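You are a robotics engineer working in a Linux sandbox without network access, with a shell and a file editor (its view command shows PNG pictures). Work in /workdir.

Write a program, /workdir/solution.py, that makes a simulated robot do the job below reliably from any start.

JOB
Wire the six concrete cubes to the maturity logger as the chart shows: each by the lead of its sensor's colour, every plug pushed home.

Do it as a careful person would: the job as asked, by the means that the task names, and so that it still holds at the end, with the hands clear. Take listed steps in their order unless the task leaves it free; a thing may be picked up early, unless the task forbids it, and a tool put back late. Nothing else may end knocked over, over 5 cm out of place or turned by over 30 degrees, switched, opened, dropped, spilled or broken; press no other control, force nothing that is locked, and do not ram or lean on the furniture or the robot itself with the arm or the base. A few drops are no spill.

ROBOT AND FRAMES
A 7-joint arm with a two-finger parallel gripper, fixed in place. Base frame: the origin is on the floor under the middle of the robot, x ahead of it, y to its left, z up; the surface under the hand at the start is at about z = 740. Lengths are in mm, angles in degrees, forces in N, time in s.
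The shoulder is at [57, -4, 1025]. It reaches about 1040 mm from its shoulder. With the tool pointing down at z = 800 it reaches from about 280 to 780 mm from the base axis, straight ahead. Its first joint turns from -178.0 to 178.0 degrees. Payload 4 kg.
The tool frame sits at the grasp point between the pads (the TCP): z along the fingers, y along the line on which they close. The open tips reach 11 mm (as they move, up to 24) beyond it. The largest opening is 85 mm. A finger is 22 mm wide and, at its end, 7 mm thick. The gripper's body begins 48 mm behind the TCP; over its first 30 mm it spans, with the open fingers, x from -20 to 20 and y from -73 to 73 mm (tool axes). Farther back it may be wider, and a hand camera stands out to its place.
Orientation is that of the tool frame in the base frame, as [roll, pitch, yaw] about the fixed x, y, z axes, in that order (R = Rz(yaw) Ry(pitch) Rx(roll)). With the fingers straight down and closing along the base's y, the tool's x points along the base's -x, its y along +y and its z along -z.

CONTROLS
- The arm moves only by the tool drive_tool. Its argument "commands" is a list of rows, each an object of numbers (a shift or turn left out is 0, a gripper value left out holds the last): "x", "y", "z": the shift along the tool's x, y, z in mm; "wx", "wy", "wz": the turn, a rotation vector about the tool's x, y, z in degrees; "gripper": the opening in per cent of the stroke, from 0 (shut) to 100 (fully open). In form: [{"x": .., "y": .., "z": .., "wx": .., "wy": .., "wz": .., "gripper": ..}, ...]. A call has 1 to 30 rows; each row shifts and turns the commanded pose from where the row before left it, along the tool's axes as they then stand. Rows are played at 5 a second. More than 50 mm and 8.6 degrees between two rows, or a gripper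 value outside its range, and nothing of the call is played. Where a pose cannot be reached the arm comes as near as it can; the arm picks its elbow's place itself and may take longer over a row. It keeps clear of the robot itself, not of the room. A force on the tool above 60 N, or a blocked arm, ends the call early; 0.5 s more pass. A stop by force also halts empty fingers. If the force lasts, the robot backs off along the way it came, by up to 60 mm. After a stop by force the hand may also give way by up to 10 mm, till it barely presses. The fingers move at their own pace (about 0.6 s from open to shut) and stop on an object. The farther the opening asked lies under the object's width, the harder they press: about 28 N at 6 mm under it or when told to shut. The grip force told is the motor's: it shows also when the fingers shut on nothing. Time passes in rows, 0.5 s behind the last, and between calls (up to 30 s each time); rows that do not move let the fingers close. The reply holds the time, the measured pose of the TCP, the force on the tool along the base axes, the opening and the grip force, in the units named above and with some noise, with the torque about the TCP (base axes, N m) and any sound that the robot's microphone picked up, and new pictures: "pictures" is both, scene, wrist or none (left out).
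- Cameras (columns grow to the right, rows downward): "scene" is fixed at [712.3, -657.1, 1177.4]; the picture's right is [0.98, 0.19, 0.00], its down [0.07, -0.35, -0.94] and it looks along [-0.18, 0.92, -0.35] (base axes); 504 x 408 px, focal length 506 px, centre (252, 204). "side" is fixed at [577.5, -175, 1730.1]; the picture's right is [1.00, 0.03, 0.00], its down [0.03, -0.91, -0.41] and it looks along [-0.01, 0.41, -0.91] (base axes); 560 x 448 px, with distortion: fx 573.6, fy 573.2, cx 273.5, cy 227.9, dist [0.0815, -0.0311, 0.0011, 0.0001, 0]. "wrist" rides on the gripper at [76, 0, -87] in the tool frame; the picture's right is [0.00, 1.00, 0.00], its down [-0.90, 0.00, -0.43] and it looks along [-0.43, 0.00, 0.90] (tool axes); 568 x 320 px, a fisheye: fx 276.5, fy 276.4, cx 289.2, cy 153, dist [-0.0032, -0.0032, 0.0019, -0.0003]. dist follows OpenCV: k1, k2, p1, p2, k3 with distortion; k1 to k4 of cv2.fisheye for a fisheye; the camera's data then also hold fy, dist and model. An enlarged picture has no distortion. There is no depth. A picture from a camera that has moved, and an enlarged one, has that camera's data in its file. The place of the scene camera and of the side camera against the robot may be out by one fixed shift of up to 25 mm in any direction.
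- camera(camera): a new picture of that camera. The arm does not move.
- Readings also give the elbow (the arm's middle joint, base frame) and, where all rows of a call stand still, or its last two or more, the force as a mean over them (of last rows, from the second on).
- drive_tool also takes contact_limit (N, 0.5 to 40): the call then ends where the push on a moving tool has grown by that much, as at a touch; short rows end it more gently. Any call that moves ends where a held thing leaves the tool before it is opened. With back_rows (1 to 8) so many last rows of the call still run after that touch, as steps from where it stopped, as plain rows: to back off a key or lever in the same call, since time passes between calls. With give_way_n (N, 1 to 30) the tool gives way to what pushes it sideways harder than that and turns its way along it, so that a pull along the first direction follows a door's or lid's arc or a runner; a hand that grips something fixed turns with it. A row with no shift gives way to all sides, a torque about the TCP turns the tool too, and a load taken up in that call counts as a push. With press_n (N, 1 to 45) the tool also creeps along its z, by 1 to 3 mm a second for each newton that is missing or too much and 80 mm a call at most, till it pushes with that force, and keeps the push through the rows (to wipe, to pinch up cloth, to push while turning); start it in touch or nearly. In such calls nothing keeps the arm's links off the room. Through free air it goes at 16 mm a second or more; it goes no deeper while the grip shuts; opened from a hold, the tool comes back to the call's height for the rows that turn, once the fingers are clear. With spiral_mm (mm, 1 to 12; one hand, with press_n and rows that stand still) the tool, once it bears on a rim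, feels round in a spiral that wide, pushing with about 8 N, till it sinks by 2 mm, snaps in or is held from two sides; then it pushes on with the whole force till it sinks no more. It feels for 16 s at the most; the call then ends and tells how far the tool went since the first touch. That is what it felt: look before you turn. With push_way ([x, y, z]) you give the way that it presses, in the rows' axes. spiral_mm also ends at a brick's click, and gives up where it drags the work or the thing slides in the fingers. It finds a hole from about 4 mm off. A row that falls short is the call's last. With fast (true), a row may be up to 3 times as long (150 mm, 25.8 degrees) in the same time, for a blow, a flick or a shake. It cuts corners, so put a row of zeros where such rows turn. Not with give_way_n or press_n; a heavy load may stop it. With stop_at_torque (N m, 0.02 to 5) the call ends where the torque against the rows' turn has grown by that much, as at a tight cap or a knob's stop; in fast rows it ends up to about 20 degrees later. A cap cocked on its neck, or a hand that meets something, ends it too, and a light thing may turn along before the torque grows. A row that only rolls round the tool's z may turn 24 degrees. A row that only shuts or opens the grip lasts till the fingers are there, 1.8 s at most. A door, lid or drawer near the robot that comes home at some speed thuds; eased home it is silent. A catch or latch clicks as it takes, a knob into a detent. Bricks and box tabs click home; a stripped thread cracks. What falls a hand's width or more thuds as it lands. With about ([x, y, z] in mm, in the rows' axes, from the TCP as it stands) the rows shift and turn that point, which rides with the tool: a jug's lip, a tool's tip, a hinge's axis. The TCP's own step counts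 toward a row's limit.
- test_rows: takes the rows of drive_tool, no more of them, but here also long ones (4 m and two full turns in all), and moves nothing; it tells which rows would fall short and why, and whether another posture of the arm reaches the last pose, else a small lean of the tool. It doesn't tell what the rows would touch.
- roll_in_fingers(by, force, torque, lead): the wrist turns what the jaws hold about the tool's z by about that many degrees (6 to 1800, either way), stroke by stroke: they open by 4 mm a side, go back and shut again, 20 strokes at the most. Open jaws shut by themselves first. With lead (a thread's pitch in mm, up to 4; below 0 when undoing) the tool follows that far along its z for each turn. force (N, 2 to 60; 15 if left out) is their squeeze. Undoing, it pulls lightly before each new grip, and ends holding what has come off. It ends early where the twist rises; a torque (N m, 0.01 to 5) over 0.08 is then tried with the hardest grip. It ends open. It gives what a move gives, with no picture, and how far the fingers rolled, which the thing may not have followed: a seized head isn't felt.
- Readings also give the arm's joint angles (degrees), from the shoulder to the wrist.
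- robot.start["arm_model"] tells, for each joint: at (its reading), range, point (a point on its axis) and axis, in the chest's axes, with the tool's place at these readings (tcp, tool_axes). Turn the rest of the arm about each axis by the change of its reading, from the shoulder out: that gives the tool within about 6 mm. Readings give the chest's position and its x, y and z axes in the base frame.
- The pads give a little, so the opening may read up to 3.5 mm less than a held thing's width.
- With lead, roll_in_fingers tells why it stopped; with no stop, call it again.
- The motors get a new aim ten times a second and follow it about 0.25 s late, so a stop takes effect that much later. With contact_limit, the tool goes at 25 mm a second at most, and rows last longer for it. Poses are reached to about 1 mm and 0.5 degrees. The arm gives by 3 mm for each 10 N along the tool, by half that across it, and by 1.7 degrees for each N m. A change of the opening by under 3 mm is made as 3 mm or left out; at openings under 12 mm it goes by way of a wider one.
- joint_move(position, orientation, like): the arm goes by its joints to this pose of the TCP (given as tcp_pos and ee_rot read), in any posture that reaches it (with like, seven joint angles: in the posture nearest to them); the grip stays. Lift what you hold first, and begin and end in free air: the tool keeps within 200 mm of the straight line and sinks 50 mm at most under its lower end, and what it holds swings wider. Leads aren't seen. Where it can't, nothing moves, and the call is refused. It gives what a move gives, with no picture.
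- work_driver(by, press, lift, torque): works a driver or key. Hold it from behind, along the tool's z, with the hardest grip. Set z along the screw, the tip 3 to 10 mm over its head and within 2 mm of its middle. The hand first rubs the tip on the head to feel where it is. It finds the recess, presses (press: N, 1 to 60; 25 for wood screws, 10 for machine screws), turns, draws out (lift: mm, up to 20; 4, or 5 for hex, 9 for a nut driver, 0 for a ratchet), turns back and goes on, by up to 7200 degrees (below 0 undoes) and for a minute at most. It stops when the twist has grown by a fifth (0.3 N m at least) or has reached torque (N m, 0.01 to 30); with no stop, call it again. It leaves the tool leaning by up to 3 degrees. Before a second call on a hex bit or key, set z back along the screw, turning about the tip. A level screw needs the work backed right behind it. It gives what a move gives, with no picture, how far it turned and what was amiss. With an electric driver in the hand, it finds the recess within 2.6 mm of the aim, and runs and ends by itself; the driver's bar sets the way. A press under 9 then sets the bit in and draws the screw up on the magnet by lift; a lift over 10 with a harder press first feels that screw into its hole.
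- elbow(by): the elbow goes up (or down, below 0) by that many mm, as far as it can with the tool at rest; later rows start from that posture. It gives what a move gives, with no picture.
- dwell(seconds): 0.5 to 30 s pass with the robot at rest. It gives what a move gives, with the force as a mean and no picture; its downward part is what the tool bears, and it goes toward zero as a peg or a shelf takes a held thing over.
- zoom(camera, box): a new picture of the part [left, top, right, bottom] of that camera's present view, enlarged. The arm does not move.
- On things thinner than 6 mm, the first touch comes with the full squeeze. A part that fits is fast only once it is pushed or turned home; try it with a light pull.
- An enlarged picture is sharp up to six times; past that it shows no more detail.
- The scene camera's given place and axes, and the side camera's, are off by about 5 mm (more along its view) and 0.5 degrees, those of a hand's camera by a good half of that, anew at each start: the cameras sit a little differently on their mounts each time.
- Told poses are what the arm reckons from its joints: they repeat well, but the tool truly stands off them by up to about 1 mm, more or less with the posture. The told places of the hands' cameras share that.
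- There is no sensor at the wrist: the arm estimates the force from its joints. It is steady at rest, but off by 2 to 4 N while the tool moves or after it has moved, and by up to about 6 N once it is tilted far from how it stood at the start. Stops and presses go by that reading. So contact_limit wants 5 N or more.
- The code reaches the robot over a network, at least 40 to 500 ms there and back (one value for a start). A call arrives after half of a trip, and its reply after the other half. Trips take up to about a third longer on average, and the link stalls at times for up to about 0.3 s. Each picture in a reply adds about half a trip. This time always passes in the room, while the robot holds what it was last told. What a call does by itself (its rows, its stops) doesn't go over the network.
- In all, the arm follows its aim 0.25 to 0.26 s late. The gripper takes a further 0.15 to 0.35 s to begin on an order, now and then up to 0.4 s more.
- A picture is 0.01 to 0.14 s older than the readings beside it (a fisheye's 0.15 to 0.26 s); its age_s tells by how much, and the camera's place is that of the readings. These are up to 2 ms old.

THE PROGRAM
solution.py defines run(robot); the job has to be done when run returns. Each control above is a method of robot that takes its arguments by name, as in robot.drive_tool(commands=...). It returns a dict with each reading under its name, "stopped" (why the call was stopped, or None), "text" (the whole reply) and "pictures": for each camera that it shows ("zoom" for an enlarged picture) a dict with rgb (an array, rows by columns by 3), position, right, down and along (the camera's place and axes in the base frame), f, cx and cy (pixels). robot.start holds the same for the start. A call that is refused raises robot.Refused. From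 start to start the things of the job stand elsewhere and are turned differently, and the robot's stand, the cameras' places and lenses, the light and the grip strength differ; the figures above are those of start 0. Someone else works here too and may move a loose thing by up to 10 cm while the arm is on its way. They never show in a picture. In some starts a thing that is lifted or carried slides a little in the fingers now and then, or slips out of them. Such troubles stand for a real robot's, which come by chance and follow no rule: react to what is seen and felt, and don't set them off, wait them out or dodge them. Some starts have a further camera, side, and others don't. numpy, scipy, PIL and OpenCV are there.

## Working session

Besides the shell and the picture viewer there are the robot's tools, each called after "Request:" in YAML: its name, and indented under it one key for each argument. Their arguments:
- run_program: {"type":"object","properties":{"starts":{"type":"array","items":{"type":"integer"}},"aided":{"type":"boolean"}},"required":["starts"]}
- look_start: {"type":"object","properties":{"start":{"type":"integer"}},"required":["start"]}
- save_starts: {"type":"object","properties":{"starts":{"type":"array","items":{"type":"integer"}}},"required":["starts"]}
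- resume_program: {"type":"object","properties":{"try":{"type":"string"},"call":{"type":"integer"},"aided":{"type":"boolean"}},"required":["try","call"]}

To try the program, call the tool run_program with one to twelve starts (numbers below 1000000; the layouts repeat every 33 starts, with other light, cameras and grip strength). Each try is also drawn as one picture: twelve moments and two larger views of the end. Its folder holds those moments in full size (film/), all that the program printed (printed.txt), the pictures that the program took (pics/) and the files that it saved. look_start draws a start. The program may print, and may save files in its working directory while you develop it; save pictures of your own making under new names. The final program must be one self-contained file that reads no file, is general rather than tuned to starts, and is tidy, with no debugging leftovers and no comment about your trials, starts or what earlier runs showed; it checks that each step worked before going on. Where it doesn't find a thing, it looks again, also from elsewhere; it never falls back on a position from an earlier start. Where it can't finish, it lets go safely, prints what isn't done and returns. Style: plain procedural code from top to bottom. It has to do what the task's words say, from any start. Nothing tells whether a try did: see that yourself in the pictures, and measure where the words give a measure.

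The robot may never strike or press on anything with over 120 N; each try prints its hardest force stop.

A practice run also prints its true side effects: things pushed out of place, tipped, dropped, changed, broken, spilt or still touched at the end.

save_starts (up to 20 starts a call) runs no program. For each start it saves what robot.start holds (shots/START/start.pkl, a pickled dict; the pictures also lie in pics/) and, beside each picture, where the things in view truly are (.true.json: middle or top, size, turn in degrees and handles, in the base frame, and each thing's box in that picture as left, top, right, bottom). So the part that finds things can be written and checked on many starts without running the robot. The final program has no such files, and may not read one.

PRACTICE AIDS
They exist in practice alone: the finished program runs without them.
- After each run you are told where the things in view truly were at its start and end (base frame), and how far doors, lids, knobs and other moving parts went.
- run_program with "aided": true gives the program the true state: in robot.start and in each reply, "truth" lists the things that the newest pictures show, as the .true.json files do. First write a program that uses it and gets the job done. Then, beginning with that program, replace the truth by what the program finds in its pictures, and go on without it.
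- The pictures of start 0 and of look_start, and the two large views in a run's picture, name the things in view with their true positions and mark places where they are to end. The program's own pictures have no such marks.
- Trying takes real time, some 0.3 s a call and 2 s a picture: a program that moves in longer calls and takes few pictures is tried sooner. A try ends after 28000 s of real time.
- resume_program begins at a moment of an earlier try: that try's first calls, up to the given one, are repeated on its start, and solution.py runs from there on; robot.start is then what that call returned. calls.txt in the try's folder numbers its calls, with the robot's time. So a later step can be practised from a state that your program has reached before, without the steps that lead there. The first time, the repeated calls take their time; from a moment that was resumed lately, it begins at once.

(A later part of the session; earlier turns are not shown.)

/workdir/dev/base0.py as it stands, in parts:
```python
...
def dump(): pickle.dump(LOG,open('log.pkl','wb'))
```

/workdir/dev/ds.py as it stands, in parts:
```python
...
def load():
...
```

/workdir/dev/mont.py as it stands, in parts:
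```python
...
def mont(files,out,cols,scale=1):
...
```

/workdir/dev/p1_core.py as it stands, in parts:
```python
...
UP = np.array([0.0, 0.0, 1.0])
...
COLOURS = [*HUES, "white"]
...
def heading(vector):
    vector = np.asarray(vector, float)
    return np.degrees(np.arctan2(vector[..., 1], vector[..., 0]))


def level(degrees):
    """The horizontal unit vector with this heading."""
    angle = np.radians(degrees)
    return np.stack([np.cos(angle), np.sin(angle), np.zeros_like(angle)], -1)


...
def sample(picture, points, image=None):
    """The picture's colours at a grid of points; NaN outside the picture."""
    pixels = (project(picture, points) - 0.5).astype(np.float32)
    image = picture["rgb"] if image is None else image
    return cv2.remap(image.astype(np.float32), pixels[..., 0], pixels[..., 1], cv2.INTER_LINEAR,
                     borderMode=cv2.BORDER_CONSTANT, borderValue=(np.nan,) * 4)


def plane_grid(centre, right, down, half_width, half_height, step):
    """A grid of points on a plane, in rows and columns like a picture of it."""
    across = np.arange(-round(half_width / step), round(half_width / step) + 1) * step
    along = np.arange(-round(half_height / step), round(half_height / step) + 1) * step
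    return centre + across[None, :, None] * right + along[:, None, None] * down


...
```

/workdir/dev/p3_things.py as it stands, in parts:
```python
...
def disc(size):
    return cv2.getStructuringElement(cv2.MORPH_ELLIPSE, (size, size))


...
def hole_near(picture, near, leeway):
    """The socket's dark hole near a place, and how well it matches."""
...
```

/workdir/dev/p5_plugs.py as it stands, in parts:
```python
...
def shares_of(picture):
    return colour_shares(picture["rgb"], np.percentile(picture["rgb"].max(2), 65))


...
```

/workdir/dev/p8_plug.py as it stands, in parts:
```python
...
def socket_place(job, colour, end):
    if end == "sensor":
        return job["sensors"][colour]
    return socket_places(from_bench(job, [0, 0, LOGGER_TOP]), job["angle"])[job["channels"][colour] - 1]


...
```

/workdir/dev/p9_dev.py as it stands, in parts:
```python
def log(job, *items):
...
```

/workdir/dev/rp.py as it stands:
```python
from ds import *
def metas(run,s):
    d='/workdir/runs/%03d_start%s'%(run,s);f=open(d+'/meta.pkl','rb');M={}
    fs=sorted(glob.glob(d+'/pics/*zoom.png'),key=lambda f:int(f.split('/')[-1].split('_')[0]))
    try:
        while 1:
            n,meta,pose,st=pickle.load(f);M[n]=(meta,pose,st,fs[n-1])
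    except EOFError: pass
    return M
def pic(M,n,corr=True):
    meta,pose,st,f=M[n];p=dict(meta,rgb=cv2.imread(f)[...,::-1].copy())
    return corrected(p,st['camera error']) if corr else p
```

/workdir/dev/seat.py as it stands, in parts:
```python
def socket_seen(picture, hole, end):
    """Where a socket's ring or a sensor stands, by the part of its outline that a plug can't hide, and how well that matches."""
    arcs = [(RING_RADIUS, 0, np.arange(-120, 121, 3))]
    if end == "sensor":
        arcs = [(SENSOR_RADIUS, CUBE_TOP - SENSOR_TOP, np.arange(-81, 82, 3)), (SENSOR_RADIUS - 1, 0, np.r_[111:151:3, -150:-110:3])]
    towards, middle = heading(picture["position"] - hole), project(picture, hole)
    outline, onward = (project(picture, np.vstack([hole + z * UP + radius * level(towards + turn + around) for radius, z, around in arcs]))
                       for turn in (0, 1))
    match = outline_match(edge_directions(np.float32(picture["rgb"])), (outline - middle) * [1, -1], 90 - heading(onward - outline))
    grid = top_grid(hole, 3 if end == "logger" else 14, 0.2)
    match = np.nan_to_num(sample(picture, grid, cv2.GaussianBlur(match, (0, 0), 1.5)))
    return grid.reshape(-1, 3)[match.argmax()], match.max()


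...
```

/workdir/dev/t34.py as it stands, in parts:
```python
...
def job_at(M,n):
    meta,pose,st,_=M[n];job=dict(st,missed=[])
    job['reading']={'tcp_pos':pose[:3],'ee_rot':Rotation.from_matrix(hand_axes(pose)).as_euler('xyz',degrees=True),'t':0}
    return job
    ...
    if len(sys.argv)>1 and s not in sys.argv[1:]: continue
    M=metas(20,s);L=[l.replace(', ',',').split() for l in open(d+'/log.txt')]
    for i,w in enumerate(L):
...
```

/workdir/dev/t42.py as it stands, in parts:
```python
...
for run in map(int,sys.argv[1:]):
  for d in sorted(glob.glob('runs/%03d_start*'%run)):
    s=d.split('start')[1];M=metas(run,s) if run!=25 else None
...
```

View /workdir/dev/a.png

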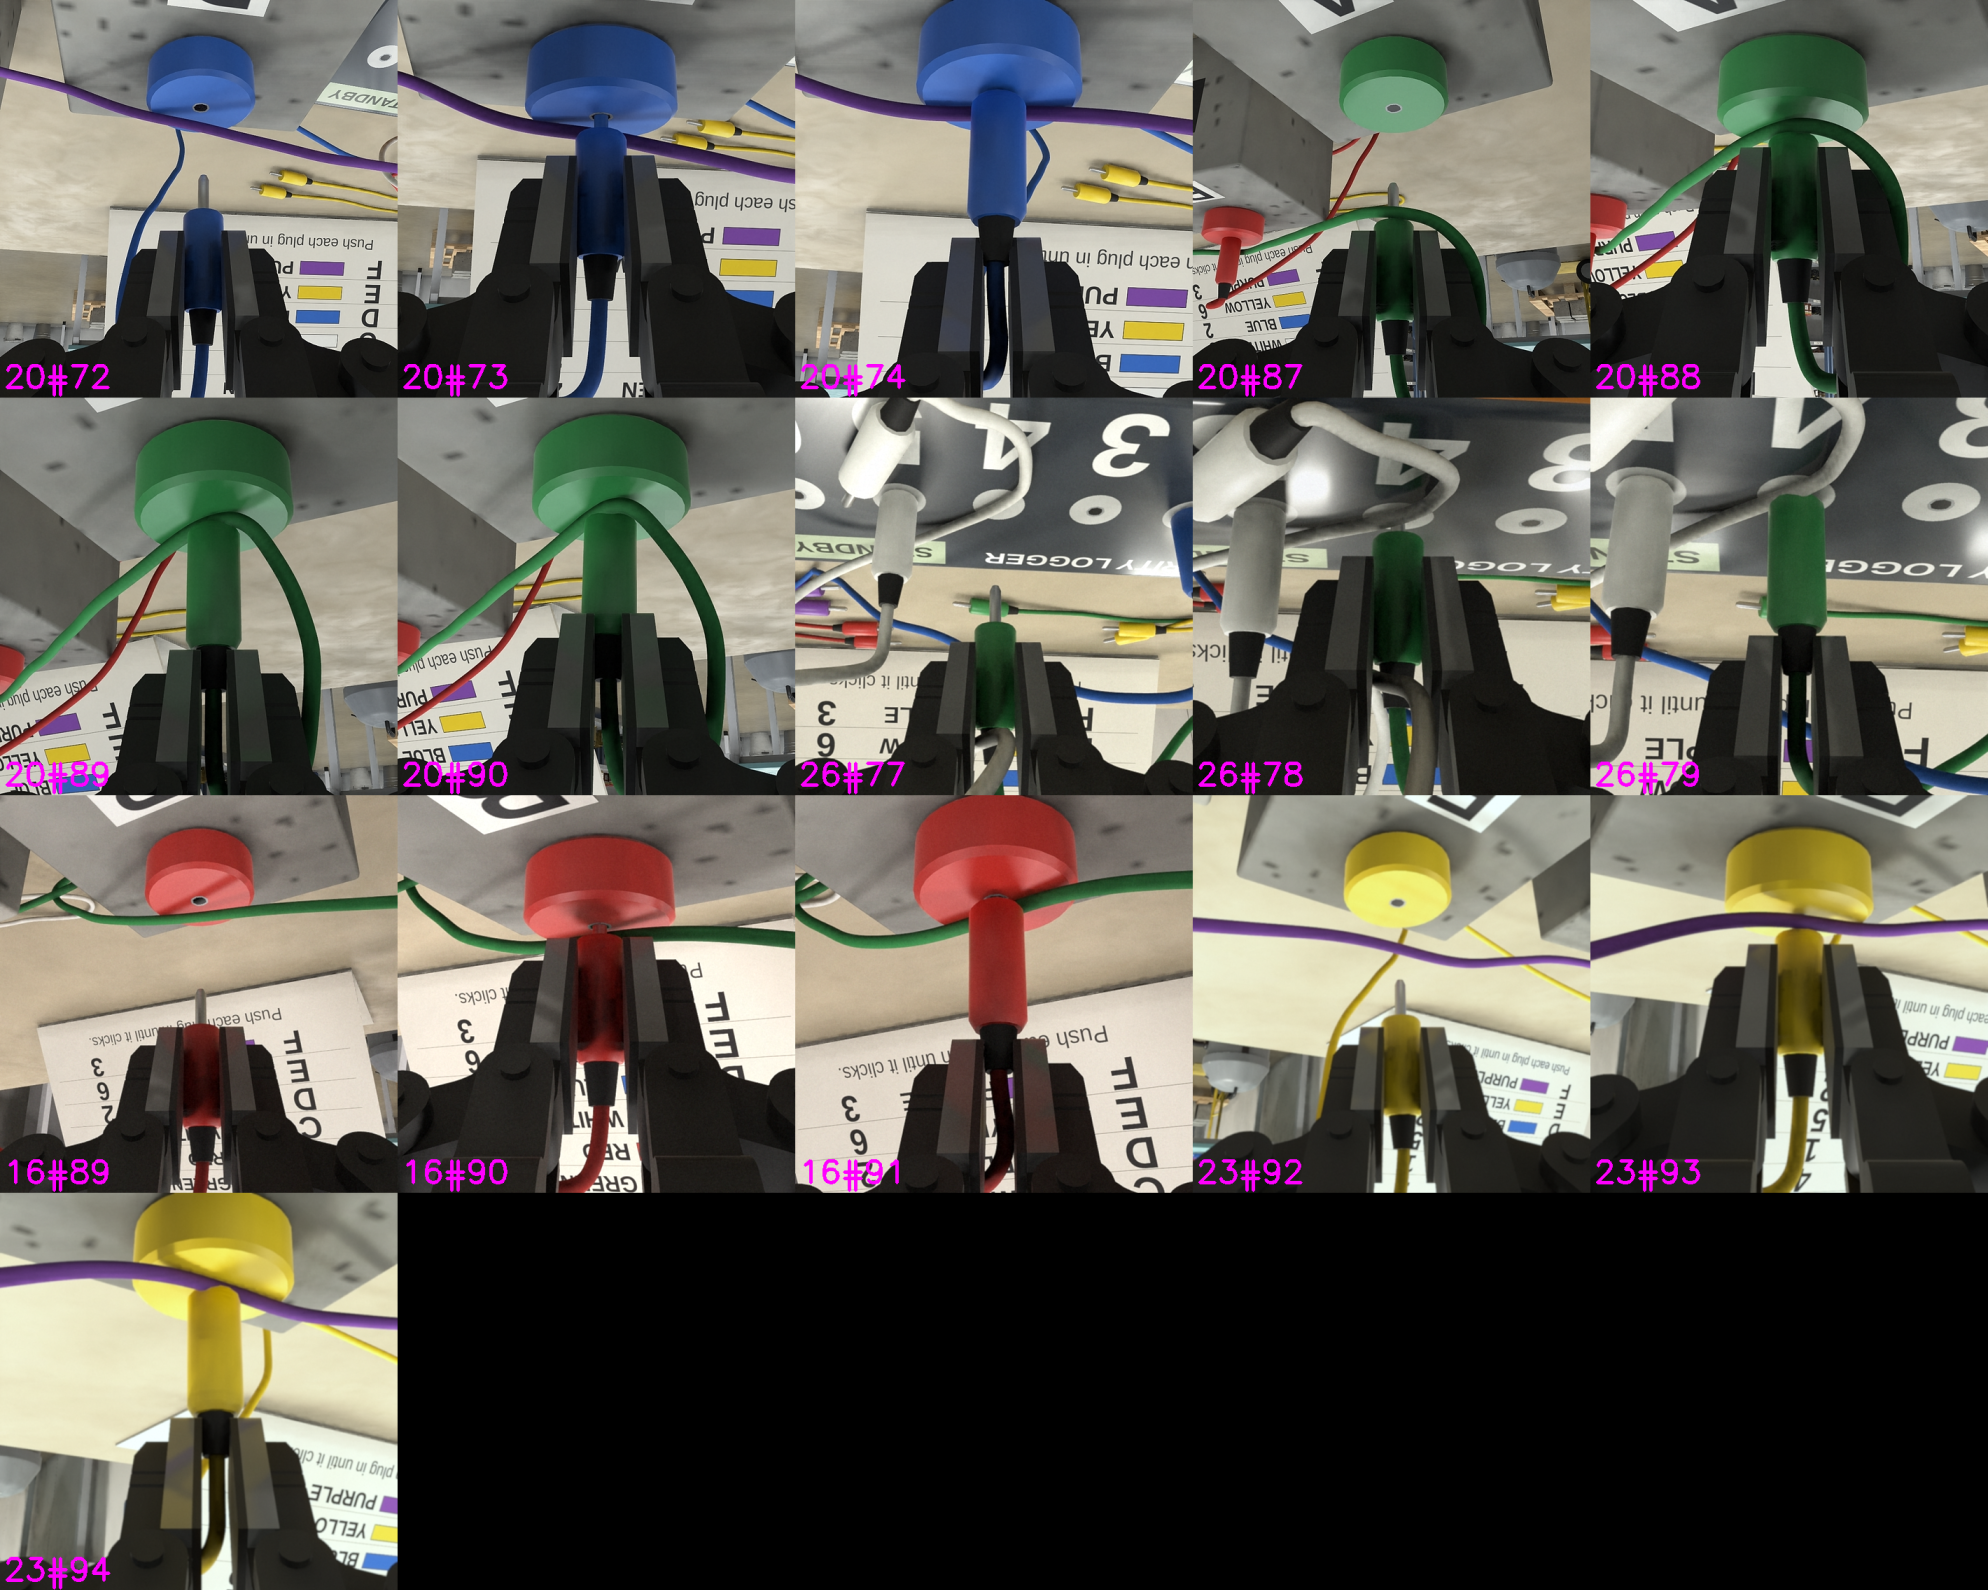

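```bash
cd /workdir; cat > dev/t43.py <<'E'
from t34 import *
# rectified poke / hole views for all insertions
out=[]
for run in (20,22,23):
  for d in sorted(glob.glob('runs/%03d_start*'%run)):
    s=d.split('start')[1];M=metas(run,s)
    L=[l.replace(', ',',').split() for l in open(d+'/log.txt')]
    for i,w in enumerate(L):
        if w[2]=='==': col,end=w[3:5]
        if w[2]=='hole': hn=int(w[1][1:])
        if w[2]=='boot' and L[i-1][2]=='poke':
            n=int(w[1][1:])
            job=job_at(M,n);hole=socket_place(job,col,end);ph=pic(M,hn)
            seen,m=hole_near(ph,hole,4 if end=='logger' else 15)
            if m>0.7: hole=seen
            out.append(dict(run=run,s=s,n=n,col=col,end=end,hole=hole,poke=pic(M,n),pose=M[n][1],over=ph,hpose=M[hn][1],held=M[n][2].get('held')))
pickle.dump(out,open('dev/pokes.pkl','wb'));print(len(out))
E
python3 dev/t43.py
cat > dev/t44.py <<'E'
from t34 import *
D=pickle.load(open('dev/pokes.pkl','rb'))
R=[]
for e in D:
    p=e['poke'];side=level(heading(p['position']-e['hole'])+90)
    grid=plane_grid(e['hole']+8*UP,side,-UP,30,22,0.25)
    sh=shares_of(p);lat=np.abs(np.arange(-120,121)*0.25);z=grid[:,0,2]-e['hole'][2]
    best=(0,'')
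    for c in COLOURS:
        if c==e['col'] and e['end']=='sensor' or c=='white': continue
        m=np.nan_to_num(sample(p,grid,sh[c]))>0.5
        m=cv2.morphologyEx(np.uint8(m),cv2.MORPH_OPEN,disc(9))>0
        m=m[(z>-4)&(z<9)]
        lo=7 if c==e['col'] else 3
        a=min(m[:,(lat>lo)&(lat<22)&(np.arange(241)<120)].sum(),m[:,(lat>lo)&(lat<22)&(np.arange(241)>120)].sum())/16
        best=max(best,(a,c))
    R.append((best,e,u8(sample(p,grid))))
R.sort(key=lambda r:-r[0][0]);ims=[]
for b,e,im in R[:24]:
    cv2.putText(im,'%d %s#%d %s %.0f'%(e['run'],e['s'],e['n'],b[1][:1],b[0]),(2,170),0,0.6,(255,0,255),2);ims.append(im)
print([round(r[0][0]) for r in R[:40]]);mont(ims,'dev/a.png',6,1.2)
E
python3 dev/t44.py
```

```text
294
[50, 48, 34, 12, 11, 10, 1, 0, 0, 0, 0, 0, 0, 0, 0, 0, 0, 0, 0, 0, 0, 0, 0, 0, 0, 0, 0, 0, 0, 0, 0, 0, 0, 0, 0, 0, 0, 0, 0, 0]
```

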